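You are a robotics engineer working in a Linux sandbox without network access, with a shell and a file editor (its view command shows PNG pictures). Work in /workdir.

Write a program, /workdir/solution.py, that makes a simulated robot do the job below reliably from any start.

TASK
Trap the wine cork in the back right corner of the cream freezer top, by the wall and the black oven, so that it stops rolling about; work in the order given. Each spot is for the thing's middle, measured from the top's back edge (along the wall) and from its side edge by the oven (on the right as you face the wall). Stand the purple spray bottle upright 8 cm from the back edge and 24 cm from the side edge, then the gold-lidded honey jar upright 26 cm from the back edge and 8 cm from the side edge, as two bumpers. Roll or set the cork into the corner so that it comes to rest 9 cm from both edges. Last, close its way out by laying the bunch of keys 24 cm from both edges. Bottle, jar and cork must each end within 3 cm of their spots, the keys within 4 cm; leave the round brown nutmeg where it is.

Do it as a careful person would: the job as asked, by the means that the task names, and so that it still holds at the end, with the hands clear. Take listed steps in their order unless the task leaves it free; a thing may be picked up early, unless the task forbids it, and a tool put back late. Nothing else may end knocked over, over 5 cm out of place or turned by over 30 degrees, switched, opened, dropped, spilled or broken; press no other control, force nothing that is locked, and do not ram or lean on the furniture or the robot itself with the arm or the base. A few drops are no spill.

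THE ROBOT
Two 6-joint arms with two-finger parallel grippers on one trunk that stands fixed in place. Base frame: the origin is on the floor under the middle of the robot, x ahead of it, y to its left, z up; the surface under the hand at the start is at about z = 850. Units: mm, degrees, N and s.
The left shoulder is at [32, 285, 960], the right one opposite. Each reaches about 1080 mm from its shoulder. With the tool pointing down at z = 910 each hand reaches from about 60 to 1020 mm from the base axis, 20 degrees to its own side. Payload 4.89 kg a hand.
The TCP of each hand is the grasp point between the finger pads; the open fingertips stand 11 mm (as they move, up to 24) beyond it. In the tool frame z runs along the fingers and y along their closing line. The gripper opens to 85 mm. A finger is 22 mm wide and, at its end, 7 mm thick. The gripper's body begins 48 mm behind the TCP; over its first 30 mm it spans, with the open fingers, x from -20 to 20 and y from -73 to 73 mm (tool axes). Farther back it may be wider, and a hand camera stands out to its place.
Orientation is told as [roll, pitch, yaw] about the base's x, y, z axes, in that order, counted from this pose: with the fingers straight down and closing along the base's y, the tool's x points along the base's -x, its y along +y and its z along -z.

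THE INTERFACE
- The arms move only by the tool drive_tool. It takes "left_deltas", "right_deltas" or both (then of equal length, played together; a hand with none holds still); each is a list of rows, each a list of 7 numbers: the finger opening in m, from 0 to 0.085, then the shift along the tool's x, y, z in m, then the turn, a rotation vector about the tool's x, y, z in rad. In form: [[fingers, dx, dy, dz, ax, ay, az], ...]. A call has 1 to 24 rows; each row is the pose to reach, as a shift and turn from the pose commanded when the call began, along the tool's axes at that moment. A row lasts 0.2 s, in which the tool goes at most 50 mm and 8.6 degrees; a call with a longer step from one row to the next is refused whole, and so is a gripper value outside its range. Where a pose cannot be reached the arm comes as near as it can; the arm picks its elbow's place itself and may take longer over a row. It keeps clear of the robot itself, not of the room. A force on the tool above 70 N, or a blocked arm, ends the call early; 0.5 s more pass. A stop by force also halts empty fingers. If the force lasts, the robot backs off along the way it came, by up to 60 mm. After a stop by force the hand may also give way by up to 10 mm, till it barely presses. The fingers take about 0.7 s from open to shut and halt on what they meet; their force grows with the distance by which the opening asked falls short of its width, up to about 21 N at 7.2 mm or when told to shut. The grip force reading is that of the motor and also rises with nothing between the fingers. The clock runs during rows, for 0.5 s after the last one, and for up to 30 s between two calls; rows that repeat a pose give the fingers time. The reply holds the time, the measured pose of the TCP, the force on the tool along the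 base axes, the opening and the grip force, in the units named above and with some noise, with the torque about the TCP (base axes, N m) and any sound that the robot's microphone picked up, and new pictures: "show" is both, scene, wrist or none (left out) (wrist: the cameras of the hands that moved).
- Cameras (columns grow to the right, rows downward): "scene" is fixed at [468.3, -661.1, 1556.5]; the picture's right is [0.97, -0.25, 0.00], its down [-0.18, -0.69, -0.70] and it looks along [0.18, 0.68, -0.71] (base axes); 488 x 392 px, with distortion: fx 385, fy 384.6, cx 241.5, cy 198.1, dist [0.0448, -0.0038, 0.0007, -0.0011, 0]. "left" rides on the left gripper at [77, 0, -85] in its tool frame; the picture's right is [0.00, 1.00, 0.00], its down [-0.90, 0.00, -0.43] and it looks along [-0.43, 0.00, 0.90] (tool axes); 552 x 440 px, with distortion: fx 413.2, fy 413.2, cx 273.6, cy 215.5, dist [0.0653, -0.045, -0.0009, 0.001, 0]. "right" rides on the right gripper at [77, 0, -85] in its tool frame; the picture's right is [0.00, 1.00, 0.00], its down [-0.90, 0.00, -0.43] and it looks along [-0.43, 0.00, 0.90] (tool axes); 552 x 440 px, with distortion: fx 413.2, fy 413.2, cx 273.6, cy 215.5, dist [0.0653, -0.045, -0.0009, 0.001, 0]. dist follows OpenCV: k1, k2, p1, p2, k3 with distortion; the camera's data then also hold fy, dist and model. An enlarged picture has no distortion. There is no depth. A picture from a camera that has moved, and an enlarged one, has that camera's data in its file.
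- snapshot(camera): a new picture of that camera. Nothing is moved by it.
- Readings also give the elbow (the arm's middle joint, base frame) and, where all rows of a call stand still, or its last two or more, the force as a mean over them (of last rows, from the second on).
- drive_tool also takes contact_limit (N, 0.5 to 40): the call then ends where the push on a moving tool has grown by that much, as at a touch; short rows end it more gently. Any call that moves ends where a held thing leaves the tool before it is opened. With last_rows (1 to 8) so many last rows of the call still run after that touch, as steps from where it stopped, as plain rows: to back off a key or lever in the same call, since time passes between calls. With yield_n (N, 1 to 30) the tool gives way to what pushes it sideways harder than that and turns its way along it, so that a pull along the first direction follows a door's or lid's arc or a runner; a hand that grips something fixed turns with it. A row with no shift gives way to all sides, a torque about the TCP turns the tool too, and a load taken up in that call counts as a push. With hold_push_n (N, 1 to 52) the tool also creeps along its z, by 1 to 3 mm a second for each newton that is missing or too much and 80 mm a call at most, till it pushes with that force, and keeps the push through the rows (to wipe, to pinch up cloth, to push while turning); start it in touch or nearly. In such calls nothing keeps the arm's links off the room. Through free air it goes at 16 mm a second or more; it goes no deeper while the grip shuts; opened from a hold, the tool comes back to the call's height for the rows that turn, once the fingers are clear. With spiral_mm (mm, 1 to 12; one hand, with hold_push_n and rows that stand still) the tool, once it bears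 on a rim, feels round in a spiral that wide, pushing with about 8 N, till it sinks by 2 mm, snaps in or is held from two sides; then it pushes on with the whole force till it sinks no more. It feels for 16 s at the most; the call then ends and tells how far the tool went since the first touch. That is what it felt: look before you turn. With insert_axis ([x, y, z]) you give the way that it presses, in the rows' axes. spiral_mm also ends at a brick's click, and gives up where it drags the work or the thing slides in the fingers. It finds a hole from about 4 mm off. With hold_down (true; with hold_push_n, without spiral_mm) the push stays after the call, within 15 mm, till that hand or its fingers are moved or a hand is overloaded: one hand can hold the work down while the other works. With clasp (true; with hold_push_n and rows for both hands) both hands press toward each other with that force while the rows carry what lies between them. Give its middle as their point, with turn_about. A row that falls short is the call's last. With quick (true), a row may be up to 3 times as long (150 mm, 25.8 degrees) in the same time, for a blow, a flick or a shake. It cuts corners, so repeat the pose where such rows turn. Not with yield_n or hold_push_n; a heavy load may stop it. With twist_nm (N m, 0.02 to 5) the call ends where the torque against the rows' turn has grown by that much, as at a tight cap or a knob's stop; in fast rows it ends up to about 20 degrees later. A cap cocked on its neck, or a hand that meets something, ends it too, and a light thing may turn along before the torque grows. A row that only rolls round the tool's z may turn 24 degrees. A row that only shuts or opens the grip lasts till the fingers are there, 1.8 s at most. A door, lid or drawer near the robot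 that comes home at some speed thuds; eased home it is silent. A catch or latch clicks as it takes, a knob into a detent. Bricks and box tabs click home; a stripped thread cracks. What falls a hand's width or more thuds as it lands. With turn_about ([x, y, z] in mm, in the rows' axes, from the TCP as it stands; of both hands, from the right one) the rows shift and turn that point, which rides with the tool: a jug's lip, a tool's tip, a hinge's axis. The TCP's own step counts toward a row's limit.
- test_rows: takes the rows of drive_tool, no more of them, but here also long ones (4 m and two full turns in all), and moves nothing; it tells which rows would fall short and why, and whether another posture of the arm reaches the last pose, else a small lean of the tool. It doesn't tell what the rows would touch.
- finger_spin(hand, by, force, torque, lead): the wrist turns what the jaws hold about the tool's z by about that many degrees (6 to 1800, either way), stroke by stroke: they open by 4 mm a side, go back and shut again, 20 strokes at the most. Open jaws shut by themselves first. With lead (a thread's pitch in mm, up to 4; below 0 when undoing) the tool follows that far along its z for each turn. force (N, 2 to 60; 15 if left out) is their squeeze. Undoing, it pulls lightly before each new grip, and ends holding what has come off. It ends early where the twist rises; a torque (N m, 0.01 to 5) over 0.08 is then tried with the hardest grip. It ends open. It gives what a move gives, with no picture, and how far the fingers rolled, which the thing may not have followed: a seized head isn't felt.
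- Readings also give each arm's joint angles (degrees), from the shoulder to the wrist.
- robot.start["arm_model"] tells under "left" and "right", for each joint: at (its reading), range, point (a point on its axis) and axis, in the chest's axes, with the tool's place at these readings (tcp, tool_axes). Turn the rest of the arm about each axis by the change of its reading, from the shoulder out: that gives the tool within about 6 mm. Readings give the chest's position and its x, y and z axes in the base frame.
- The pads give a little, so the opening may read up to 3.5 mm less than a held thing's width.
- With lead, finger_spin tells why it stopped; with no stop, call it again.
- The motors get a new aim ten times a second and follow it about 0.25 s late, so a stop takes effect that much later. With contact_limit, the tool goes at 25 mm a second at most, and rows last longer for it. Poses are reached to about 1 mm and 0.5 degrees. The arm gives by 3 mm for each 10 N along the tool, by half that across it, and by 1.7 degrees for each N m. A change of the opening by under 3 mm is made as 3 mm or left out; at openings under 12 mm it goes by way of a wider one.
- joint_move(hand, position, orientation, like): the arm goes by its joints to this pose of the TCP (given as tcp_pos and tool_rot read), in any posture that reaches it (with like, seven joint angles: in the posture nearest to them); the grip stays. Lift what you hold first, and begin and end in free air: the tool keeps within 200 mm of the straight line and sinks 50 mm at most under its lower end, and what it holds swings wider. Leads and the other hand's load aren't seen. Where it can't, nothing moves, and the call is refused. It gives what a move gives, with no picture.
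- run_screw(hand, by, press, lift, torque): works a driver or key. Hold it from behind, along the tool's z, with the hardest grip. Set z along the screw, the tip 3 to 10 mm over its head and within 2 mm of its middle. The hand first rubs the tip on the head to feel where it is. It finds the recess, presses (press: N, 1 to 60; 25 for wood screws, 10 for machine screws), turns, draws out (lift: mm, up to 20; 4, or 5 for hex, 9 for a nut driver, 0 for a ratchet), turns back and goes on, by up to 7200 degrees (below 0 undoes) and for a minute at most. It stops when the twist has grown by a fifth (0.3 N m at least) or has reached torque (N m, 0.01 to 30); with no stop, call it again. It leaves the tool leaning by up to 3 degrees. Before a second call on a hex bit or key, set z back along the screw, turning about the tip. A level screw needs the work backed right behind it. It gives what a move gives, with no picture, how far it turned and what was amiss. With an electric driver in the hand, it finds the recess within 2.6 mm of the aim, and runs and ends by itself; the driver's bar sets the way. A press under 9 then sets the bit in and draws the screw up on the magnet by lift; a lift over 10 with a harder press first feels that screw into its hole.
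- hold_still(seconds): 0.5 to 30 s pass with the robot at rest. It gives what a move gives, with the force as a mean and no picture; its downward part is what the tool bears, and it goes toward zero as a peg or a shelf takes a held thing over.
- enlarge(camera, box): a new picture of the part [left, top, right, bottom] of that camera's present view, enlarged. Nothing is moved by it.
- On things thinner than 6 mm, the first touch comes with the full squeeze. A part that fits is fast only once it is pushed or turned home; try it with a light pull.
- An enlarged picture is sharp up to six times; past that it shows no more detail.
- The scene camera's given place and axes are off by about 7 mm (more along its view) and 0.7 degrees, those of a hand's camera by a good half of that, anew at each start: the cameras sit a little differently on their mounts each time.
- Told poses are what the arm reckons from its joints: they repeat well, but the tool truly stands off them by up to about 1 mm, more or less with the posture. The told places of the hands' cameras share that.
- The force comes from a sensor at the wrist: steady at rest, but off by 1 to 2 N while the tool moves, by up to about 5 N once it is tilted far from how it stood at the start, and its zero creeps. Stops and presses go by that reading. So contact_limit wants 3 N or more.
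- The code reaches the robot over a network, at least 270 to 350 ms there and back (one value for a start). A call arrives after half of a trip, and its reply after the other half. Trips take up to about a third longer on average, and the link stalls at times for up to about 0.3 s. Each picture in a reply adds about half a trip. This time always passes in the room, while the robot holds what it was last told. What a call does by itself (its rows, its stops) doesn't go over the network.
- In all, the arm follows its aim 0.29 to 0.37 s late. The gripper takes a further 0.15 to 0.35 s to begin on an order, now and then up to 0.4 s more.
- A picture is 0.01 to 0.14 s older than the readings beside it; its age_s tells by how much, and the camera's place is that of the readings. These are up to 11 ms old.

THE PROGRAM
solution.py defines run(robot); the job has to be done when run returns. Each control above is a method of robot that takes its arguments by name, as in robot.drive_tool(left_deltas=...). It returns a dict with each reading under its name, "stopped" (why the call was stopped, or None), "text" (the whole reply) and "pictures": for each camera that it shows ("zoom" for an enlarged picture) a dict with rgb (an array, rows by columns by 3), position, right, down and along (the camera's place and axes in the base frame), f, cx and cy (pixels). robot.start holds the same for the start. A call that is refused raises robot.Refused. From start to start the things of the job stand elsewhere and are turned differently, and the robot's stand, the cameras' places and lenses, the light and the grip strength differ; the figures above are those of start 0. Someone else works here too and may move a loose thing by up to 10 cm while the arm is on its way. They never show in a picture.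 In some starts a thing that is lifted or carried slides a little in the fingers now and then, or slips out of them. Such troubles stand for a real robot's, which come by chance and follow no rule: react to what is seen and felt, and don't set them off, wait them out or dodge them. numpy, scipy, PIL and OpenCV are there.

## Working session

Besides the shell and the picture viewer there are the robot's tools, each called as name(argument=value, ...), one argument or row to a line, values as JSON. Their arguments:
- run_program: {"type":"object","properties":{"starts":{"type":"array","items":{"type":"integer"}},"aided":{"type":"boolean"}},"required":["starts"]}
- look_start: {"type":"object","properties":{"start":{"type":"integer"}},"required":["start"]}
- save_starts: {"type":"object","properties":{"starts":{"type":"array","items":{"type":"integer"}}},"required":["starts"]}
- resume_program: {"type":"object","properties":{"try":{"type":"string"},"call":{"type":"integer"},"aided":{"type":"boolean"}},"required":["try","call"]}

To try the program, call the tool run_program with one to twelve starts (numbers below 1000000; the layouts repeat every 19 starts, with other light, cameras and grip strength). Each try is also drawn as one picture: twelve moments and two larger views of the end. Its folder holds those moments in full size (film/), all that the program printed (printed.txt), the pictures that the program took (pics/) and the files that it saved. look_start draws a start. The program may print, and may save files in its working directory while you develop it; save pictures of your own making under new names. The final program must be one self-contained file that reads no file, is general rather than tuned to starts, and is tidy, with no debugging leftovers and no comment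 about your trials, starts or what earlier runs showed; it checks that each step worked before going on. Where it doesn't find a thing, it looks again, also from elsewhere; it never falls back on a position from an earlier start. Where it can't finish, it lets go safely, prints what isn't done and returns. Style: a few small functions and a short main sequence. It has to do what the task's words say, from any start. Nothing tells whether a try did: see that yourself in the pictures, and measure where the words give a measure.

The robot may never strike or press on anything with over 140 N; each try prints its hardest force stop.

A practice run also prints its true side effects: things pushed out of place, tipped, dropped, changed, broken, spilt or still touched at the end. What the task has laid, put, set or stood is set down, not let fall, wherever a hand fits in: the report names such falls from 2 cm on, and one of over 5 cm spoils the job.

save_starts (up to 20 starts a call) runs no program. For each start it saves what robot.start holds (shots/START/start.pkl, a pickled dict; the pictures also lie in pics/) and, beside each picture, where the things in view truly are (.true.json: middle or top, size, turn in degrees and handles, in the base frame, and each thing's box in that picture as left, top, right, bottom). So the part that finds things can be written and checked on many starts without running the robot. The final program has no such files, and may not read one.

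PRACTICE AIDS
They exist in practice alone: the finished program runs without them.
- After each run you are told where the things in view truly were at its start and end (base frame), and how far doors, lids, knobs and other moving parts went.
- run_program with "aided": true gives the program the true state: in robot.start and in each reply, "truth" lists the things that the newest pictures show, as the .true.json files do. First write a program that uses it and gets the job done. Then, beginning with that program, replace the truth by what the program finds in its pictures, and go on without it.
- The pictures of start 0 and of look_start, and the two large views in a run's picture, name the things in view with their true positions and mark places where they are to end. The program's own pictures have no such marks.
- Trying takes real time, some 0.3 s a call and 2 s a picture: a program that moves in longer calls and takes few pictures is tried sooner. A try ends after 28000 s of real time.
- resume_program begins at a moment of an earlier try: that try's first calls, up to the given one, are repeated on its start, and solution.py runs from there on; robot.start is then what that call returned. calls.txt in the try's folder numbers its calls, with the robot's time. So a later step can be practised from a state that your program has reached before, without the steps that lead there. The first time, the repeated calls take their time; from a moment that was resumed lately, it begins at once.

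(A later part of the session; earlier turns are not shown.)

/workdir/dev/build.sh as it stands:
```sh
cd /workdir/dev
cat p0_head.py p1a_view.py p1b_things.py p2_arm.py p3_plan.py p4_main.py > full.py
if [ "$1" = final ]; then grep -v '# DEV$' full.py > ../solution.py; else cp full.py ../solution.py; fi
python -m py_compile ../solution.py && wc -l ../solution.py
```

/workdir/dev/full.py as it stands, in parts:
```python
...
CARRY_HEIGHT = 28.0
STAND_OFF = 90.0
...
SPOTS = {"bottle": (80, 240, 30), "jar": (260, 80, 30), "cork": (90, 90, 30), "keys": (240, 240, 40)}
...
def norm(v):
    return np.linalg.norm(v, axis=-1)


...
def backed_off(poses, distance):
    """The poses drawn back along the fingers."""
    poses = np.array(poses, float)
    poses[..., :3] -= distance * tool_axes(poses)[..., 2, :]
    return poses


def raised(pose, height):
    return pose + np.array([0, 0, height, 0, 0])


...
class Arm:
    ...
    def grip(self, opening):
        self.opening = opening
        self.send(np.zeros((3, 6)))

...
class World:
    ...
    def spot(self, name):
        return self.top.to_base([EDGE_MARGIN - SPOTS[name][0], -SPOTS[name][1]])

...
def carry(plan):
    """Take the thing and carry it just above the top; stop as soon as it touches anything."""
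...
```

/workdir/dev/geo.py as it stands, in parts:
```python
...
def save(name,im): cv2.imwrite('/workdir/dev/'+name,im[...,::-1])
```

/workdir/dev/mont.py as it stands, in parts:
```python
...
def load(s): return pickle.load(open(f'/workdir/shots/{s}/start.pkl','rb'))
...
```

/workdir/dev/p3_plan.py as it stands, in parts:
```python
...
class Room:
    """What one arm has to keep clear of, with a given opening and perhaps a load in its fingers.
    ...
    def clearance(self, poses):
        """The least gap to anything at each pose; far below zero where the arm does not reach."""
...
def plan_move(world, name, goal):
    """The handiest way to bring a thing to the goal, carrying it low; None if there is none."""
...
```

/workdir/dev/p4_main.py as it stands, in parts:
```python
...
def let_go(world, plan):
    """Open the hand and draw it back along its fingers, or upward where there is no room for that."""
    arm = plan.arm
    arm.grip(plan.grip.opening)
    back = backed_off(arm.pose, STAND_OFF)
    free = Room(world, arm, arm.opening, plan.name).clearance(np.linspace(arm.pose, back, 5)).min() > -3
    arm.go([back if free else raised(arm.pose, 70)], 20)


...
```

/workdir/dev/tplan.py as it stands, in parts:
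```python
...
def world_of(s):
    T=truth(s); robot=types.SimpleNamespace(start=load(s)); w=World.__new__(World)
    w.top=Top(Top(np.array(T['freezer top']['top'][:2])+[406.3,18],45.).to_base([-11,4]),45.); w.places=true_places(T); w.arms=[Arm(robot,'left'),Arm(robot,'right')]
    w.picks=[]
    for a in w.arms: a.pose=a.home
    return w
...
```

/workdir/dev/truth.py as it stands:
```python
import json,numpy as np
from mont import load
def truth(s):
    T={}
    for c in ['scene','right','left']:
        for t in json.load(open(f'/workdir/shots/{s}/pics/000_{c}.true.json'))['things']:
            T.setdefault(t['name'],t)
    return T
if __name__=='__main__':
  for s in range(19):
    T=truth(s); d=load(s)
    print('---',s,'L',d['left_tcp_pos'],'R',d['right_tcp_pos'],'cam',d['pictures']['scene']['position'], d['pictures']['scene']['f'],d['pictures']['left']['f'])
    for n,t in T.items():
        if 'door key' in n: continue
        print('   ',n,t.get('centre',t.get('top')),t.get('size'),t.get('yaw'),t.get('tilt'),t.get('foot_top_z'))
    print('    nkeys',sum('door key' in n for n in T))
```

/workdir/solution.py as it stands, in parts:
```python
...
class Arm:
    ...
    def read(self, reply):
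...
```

```bash
cd /workdir/runs; ls 013_start218/pics | grep png | tr '\n' ' '; echo; python3 - <<'EOF'
import json,glob,numpy as np
for f in sorted(glob.glob('/workdir/runs/013_start218/pics/*.json'))[10:22]:
    d=json.load(open(f)); print(f.split('/')[-1], np.round(d['position']), np.round(d['along'],2), np.round(d['right'],2))
EOF
cd /workdir/dev; python3 - <<'EOF'
from PIL import Image
fs=['133_left','135_left','137_left','140_left']
im=Image.new('RGB',(1104,880))
for i,f in enumerate(fs): im.paste(Image.open(f'/workdir/runs/013_start212/pics/{f}.png'),(552*(i%2),440*(i//2)))
im.save('sheet.png')
EOF
```

```text
000_left.png 000_right.png 000_scene.png 005_left.png 008_left.png 012_left.png 014_left.png 018_left.png 022_right.png 025_right.png 029_right.png 031_right.png 035_right.png 038_right.png 040_right.png 043_right.png 058_right.png 061_right.png 063_right.png 067_right.png 070_right.png 072_right.png 075_right.png 077_right.png 089_right.png 092_right.png 094_right.png 096_right.png 108_right.png 111_right.png 113_right.png 115_right.png 130_right.png 132_right.png 134_right.png 138_right.png 140_right.png 153_right.png 156_right.png 158_right.png 160_right.png 164_left.png 166_left.png 178_right.png 181_right.png 183_right.png 185_right.png 
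029_right.json [ 613. -150. 1316.] [-0.05  0.26 -0.96] [-0.98 -0.17  0.  ]
031_right.json [ 622. -123. 1302.] [-0.18  0.05 -0.98] [-0.26 -0.97 -0.  ]
035_right.json [ 695. -144. 1184.] [ 0.42  0.08 -0.9 ] [-0.18  0.98  0.  ]
038_right.json [ 801.  -96. 1267.] [ 0.   -0.01 -1.  ] [0.97 0.26 0.  ]
040_right.json [ 723.  -10. 1169.] [ 0.43 -0.49 -0.76] [0.76 0.66 0.  ]
043_right.json [ 731.  -19. 1122.] [ 0.43 -0.49 -0.76] [ 0.75  0.66 -0.  ]
058_right.json [ 843.   14. 1266.] [-0.   -0.01 -1.  ] [ 0.97 -0.26  0.  ]
061_right.json [ 396. -111. 1179.] [-0.   -0.01 -1.  ] [ 0.97 -0.26  0.  ]
063_right.json [ 319. -109. 1086.] [ 0.43 -0.04 -0.9 ] [ 0.09  1.   -0.  ]
067_right.json [ 843.   10. 1265.] [-0.   -0.01 -1.  ] [ 0.97 -0.26 -0.  ]
070_right.json [ 397. -113. 1180.] [-0.   -0.01 -1.  ] [ 0.97 -0.26 -0.  ]
072_right.json [ 495.  -94. 1180.] [-0.   -0.01 -1.  ] [ 0.97 -0.26 -0.  ]
```

View /workdir/dev/sheet.png

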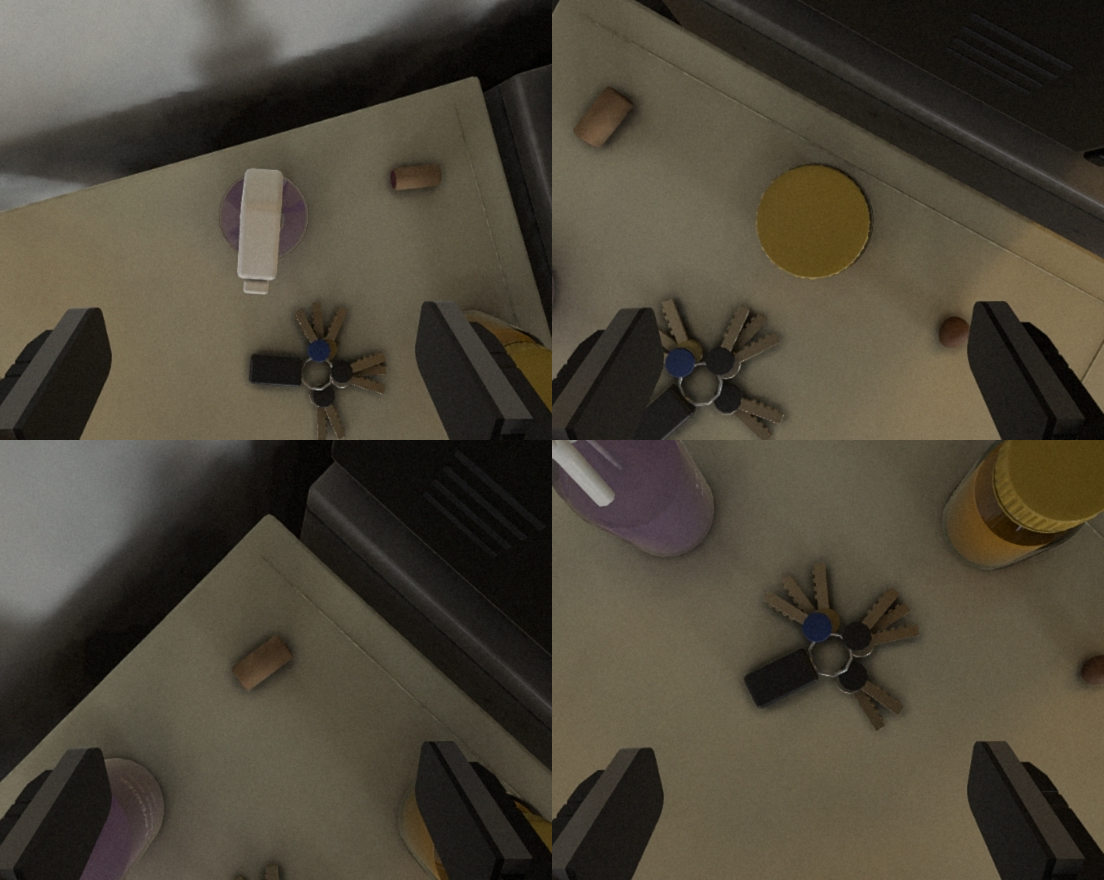

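```bash
cd /workdir/dev; cat > /tmp/px.py <<'EOF'
import json,sys,numpy as np,cv2
d=json.load(open(sys.argv[1])); u,v=map(float,sys.argv[2:4])
K=np.array([[d['f'],0,d['cx']],[0,d['fy'],d['cy']],[0,0,1]])
x,y=cv2.undistortPoints(np.array([[[u,v]]]),K,np.array(d['dist']))[0,0]
r=x*np.array(d['right'])+y*np.array(d['down'])+np.array(d['along']); p=np.array(d['position'])
print(np.round(p+r*(860.5-p[2])/r[2]))
EOF
python3 /tmp/px.py ../runs/013_start212/pics/137_left.json 262 222; cp ../solution.py final_v1.py; sh build.sh
```

```text
[944. -18. 860.]
956 ../solution.py
```

run_program(
  starts=[218],
)

```text
start 218: the program ran to its end; ended at 430 s after 151 calls; force stops 0; side effects: none; picture: runs/014_start218/film.png
truly, at the start (base frame, mm): spray bottle middle [796.0, -97.0, 943.0], turned -49.0 degrees; freezer top top [661.0, -109.0, 850.0], turned -135.0 degrees; honey jar middle [392.0, -114.0, 900.0], turned -67.0 degrees; cork middle [596.0, -182.0, 860.0], turned -135.0 degrees; key bunch middle [642.0, 128.0, 856.0], turned -94.0 degrees; nutmeg middle [616.0, -403.0, 858.0], turned -135.0 degrees; eighth door key middle [608.0, 94.0, 855.0], turned to 0.0 degrees (shut -14.0, open 14.0); seventh door key middle [606.0, 100.0, 851.0], turned to 0.0 degrees (shut -14.0, open 14.0); fifth door key middle [633.0, 71.0, 855.0], turned to 0.0 degrees (shut -14.0, open 14.0); sixth door key middle [645.0, 71.0, 858.0], turned to 0.0 degrees (shut -14.0, open 14.0); fourth door key middle [640.0, 70.0, 851.0], turned to 0.0 degrees (shut -14.0, open 14.0); third door key middle [671.0, 107.0, 858.0], turned to -0.0 degrees (shut -14.0, open 14.0); second door key middle [671.0, 91.0, 855.0], turned to -0.0 degrees (shut -14.0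, open 14.0); first door key middle [673.0, 101.0, 851.0], turned to 0.0 degrees (shut -14.0, open 14.0); dishwasher power button middle [679.0, -611.0, 768.0], slid to -0.0 (shut 0.0, open 3.0)
truly, at the end (base frame, mm): spray bottle middle [837.0, 11.0, 943.0], turned -15.0 degrees; freezer top top [661.0, -109.0, 850.0], turned -135.0 degrees; honey jar middle [825.0, -228.0, 900.0], turned -68.0 degrees; cork middle [937.0, -100.0, 860.0], turned 175.0 degrees; key bunch middle [730.0, -89.0, 856.0], turned -105.0 degrees; nutmeg middle [616.0, -403.0, 858.0], turned -135.0 degrees
truly, parts that move: eighth door key turns from -14 (shut) to 14 (open) degrees: 0 at the start, -0.4 to 0 on the way, -0.4 at the end; seventh door key turns from -14 (shut) to 14 (open) degrees: 0 at the start, -13.6 to 0 on the way, -13.6 at the end; fifth door key turns from -14 (shut) to 14 (open) degrees: 0 at the start, -0.9 to 0 on the way, -0.9 at the end; sixth door key turns from -14 (shut) to 14 (open) degrees: 0 at the start, -0.1 to 2.3 on the way, 2.2 at the end; fourth door key turns from -14 (shut) to 14 (open) degrees: 0 at the start, -0.3 to 7.3 on the way, 6.9 at the end; third door key turns from -14 (shut) to 14 (open) degrees: -0 at the start, -1.1 to -0 on the way, -1.1 at the end; second door key turns from -14 (shut) to 14 (open) degrees: -0 at the start, -0.1 to 0.3 on the way, 0.1 at the end; first door key turns from -14 (shut) to 14 (open) degrees: 0 at the start, -0.2 to 14 on the way, 13.8 at the end
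Looking again: the right arm stopped: fell short.
Looking again: the right arm stopped: stopped in row 4 (right hand): the force on the tool changed by as much as was asked; the commanded pose now lies on the row's line, as far along as the tool got.
Looking again: the left arm stopped: stopped in row 4 (left hand): the held thing left the tool; the commanded pose is now the measured one.
```

```bash
cd /workdir/dev; cp final_v1.py ../solution.py; grep -B22 -A4 "TROUBLE.*fell short" ../runs/014_start218/log.txt | grep -v "^    \(bottle\|jar\|keys\|cork\|nutmeg\) " | cut -c1-200
```

```text
right 16 [ 807.9 -128.4 1157.5  -75.   -25.1] w 85.0 ff 0.0 F [0.9, -0.4, 1.3] T [0.01, 0.11, -0.02] stop None t 85.7
view 10 right
OFF bottle 119.0
plan bottle right cost 42 grip 0 [ 800. -100. 1020.  -49.   15.] [ 841.   12. 1020.  -15.   15.] vias 0 of 600
right 10 [ 784.7  -82.5 1106.6  -49.    14.8] w 85.0 ff 0.0 F [-0.4, -0.4, -0.6] T [0.03, -0.09, 0.04] stop None t 90.6
view 11 right
    confirm bottle [0.6 0.8] fit 0.71 share 1.00
right 6 [ 793.6  -90.7 1060.6  -49.1   15.2] w 69.8 ff 0.1 F [-0.6, -0.1, -0.2] T [-0.01, -0.09, 0.05] stop None t 93.3
view 12 right
    confirm bottle [ 0.6 -0.3] fit 0.60 share 1.00
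right 9 [ 800.5  -99.  1020.2  -49.1   15.2] w 70.6 ff 0.0 F [-0.4, -0.7, -0.7] T [0.05, -0.08, 0.06] stop None t 96.7
right 4 [ 800.6  -98.9 1020.3  -49.1   15.2] w 70.6 ff 0.0 F [-0.6, -0.8, -0.4] T [0.08, -0.11, 0.07] stop None t 98.4
right 3 [ 800.6  -99.1 1020.3  -49.    15. ] w 21.8 ff 26.6 F [-0.6, -0.9, -0.6] T [0.04, -0.08, 0.05] stop None t 100.6
right 3 [ 800.7  -98.7 1046.5  -49.    15. ] w 21.8 ff 26.2 F [-0.7, -0.9, -3.7] T [0.08, -0.15, 0.05] stop None t 102.2
right 4 [ 800.7  -98.7 1046.6  -49.    15. ] w 21.8 ff 26.3 F [-0.4, -1.1, -3.6] T [0.1, -0.1, 0.05] stop None t 103.9
right 13 [ 841.7   12.3 1048.6  -15.3   14.9] w 21.8 ff 25.8 F [-0.5, -1.0, -3.3] T [0.13, -0.11, 0.04] stop None t 109.8
right 14 [ 841.6   12.9 1043.5  -15.4   14.9] w 21.8 ff 25.6 F [0.0, -0.7, -2.7] T [0.1, -0.03, 0.04] stop stopped in row 5 (right hand): the force on the tool changed by as much as was asked; the com
right 3 [ 841.5   12.4 1043.2  -15.4   15. ] w 69.8 ff 0.1 F [-0.2, -1.0, -0.6] T [0.14, -0.06, 0.05] stop None t 114.0
right 7 [ 840.5   11.6 1094.3  -15.3   15. ] w 69.8 ff 0.0 F [-0.2, -0.6, -0.7] T [0.08, -0.05, 0.03] stop None t 116.0
TROUBLE the right arm stopped: fell short
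right 21 [ 833.6  -17.6 1157.6 -105.   -25.1] w 84.6 ff 0.1 F [0.3, -0.7, 0.5] T [0.11, 0.07, -0.03] stop None t 121.2
view 13 right
```

```bash
cd /workdir/dev; cat mock.py; cat tslip.py; cat tplan.py
```

```text
import sys,runpy,io,contextlib,os,time
from truth import *
from scipy.spatial.transform import Rotation as Rot
D=np.diag([-1.,1,-1])
class Mock:
    def __init__(s,i):
        s.start=load(i); s.tr=list(truth(i).values()); s.start['truth']=s.tr; s.r=dict(s.start); s.n=0; s.rows=0; s.held=None
    def drive_tool(s,**k):
        h='left' if 'left_deltas' in k else 'right'; rows=np.array(k[h+'_deltas']); s.n+=1; s.rows+=len(rows)
        assert 1<=len(rows)<=24
        pr=np.vstack([np.zeros(6),rows[:,1:]]); assert np.linalg.norm(np.diff(pr[:,:3],axis=0),axis=1).max()<0.05
        Q=Rot.from_rotvec(pr[:,3:]); assert np.degrees((Q[:-1].inv()*Q[1:]).magnitude()).max()<8.6
        R=Rot.from_euler('xyz',s.r[h+'_tool_rot'],degrees=True).as_matrix()@D
        s.r[h+'_tcp_pos']=list(s.r[h+'_tcp_pos']+R@rows[-1,1:4]*1000)
        s.r[h+'_tool_rot']=list(Rot.from_matrix(R@Rot.from_rotvec(rows[-1,4:]).as_matrix()@D).as_euler('xyz',degrees=True))
        p=np.array(s.r[h+'_tcp_pos'])
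        if rows[-1,0]==0 and s.held is None:
            s.held=min([t for t in s.tr if t['name'] in('spray bottle','honey jar','cork','key bunch')],key=lambda t:np.linalg.norm(t['centre'][:2]-p[:2]))
        if rows[-1,0]>0: s.held=None
        if s.held: s.held['centre'][:2]=p[:2]
        s.r[h+'_grip_width']=rows[-1,0]*1000
        return dict(s.r)
    def snapshot(s,camera): return dict(s.r)
if __name__=='__main__':
    os.chdir('/tmp')
    for i in map(int,sys.argv[1:]):
        m=Mock(i); b=io.StringIO(); t=time.time()
        with contextlib.redirect_stdout(b): runpy.run_path('/workdir/solution.py')['run'](m)
        print(i,m.n,m.rows,round(time.time()-t,1),[l for l in b.getvalue().split('\n') if 'TROUBLE' in l])
import sys
from tplan import *
import tplan
G=vars(tplan); G['log']=lambda *a:None
def go(self,way,step=40,**k): self.pose=np.array(way[-1],float)
Arm.go=go; Arm.view=lambda self:None
World.observe=lambda self,views,wanted=None: True
rng=np.random.default_rng(int(sys.argv[1]))
RAD=dict(bottle=35,jar=37,cork=15,keys=55,nutmeg=11)
for k in range(int(sys.argv[2])):
    s=int(rng.integers(19)); w=world_of(s); w.tries=dict.fromkeys(SPOTS,0); hist=[]; state=dict(n=0)
    who=rng.choice(sys.argv[3].split(','))
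    def mv(world,plan):
        so=backed_off(plan.pick,STAND_OFF); world.travel(plan.arm,so); end=plan.put; slip=plan.name==who and not state['n']
        if slip:
            state['n']=1; L=np.concatenate([[0],np.cumsum(norm(np.diff(plan.carry[:,:2],axis=0))+1e-3)]); t=rng.uniform(0,L[-1])
            end=np.array([np.interp(t,L,c) for c in plan.carry.T])
        pl=world.places[plan.name]; turn=end[3]-plan.pick[3]
        p=np.array([*end[:2]+(pl[:2]-plan.pick[:2])@heading([turn,turn+90]),pl[2]+turn])
        if slip:
            for _ in range(100):
                q=p+[*rng.normal(0,6,2),rng.normal(0,8)]
                if who=='cork': q[:2]+=rng.uniform(-30,30)*heading(p[2]+90)
                if all(norm(q[:2]-o[:2])>RAD[who]+RAD[n] for n,o in world.places.items() if n!=who): break
            p=q; state['at']=np.round([*world.top.to_top(p[:2]),p[2]]); hist.append('!')
        world.places[plan.name]=p
        plan.arm.pose=backed_off(end,STAND_OFF); hist.append(plan.name+str(GRIPS[plan.name].index(plan.grip) or '')+('' if slip or world.off_spot(plan.name)<.3 else '>aside'))
    G['move']=mv; msgs=[]; G['print']=lambda m: msgs.append(m); G['MOST_MOVES']=10; t=time.time()
    try: arrange(w); w.park(); res='ok'
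    except (Impasse,Trouble) as e: res='FAIL '+str(e)
    sys.stdout.write(f"{s} {res} {' '.join(hist)} {state.get('at')} {sorted(set(msgs))} {time.time()-t:.0f}s\n"); sys.stdout.flush()
import sys,time,types
from truth import *
exec(open('full.py').read())
def true_places(T):
    P={}
    b=T['spray bottle']; P['bottle']=np.array([*(b['centre'][:2]+2.5*heading(b['yaw'])),b['yaw']+180])
    P['jar']=np.array([*T['honey jar']['centre'][:2],0]); c=T['cork']; P['cork']=np.array([*c['centre'][:2],c['yaw']+90])
    k=T['key bunch']; P['keys']=np.array([*(k['centre'][:2]+14*heading(k['yaw'])),k['yaw']+180]); P['nutmeg']=np.array([*T['nutmeg']['centre'][:2],0])
    return P
def world_of(s):
    T=truth(s); robot=types.SimpleNamespace(start=load(s)); w=World.__new__(World)
    w.top=Top(Top(np.array(T['freezer top']['top'][:2])+[406.3,18],45.).to_base([-11,4]),45.); w.places=true_places(T); w.arms=[Arm(robot,'left'),Arm(robot,'right')]
    w.picks=[]
    for a in w.arms: a.pose=a.home
    return w
if __name__=='__main__':
  for s in range(19):
    w=world_of(s); o=[]
    log=lambda *a: o.append(f'{a[1]} {a[2][0]} c{a[4]} g{a[6]} t{a[7][4]:.0f}/{a[8][4]:.0f} v{a[10]}')
    t=time.time()
    for n in SPOTS:
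        p=plan_move(w,n,w.spot(n))
        if p is None: o.append('NO PLAN '+n)
        for xy in (w.places[n][:2],w.spot(n)):
            if not [x for a in w.arms for x in viewpoints(w,a,on_top(xy,BULK[n][1]))]: o.append('NOVIEW '+n)
        w.places[n]=np.array([*w.spot(n),0])
    print(s,' | '.join(o),round(time.time()-t,1))
```

```bash
cd /workdir/dev; cat > tback.py <<'EOF'
from tplan import *
import tplan
from collections import Counter
vars(tplan)['log']=lambda *a:None
C=Counter(); bad=[]
for s in range(19):
    w=world_of(s)
    for n in SPOTS:
        p=plan_move(w,n,w.spot(n)); arm=p.arm
        L=np.concatenate([[0],np.cumsum(norm(np.diff(p.carry[:,:2],axis=0))+1e-3)])
        room=Room(w,arm,p.grip.opening,n)
        for t in np.linspace(0,1,9):
            for dz in (0,14,28):
                pose=np.array([np.interp(t*L[-1],L,c) for c in p.carry.T]); pose[2]+=dz-CARRY_HEIGHT
                for ver in ('old','new'):
                    base=pose if ver=='old' else raised(pose,p.put[2]-pose[2])
                    back=backed_off(base,STAND_OFF)
                    free=room.clearance(np.linspace(pose,back,5)).min()>-3
                    up=raised(base,70)
                    cu=room.clearance(np.linspace(pose,up,5)).min()
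                    k='back' if free else 'up' if cu>-3 else 'up unreachable' if cu<-500 else 'up collides'
                    C[ver,k]+=1
                    if ver=='new' and k.startswith('up'): bad.append((s,n,round(t,2),dz,k,round(cu),np.round(pose).tolist()))
        w.places[n]=np.array([*w.spot(n),0])
print(sorted(C.items())); print(*bad[:40],sep='\n')
EOF
time python3 tback.py
```

```text
[(('new', 'back'), 2050), (('new', 'up collides'), 2), (('old', 'back'), 2037), (('old', 'up'), 3), (('old', 'up collides'), 2), (('old', 'up unreachable'), 10)]
(3, 'cork', np.float64(0.75), 0, 'up collides', -7, [808.0, -62.0, 876.0, -102.0, -15.0])
(15, 'cork', np.float64(0.62), 0, 'up collides', -3, [827.0, -46.0, 876.0, -110.0, -15.0])
real	0m14.520s
user	0m14.040s
sys	0m0.267s
```

```bash
cd /workdir/dev; python3 - <<'EOF'
def sub(f, a, b):
    s = open(f).read()
    assert s.count(a) == 1, (f, a, s.count(a))
    open(f, 'w').write(s.replace(a, b))
sub('p4_main.py', '''    back = backed_off(arm.pose, STAND_OFF)
''', '''    low = raised(arm.pose, plan.put[2] - arm.pose[2])   # the hand is higher if the thing has slid
    back = backed_off(low, STAND_OFF)
''')
sub('p4_main.py', "raised(arm.pose, 70)", "raised(low, 70)")
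EOF
sh build.sh final; diff final_v1.py ../solution.py; cp ../solution.py final_v2.py; md5sum ../solution.py
```

```text
939 ../solution.py
883c883,884
<     back = backed_off(arm.pose, STAND_OFF)
---
>     low = raised(arm.pose, plan.put[2] - arm.pose[2])   # the hand is higher if the thing has slid
>     back = backed_off(low, STAND_OFF)
885c886
<     arm.go([back if free else raised(arm.pose, 70)], 20)
---
>     arm.go([back if free else raised(low, 70)], 20)
1b2b7c04c8133ba553d00890004c19f4  ../solution.py
```

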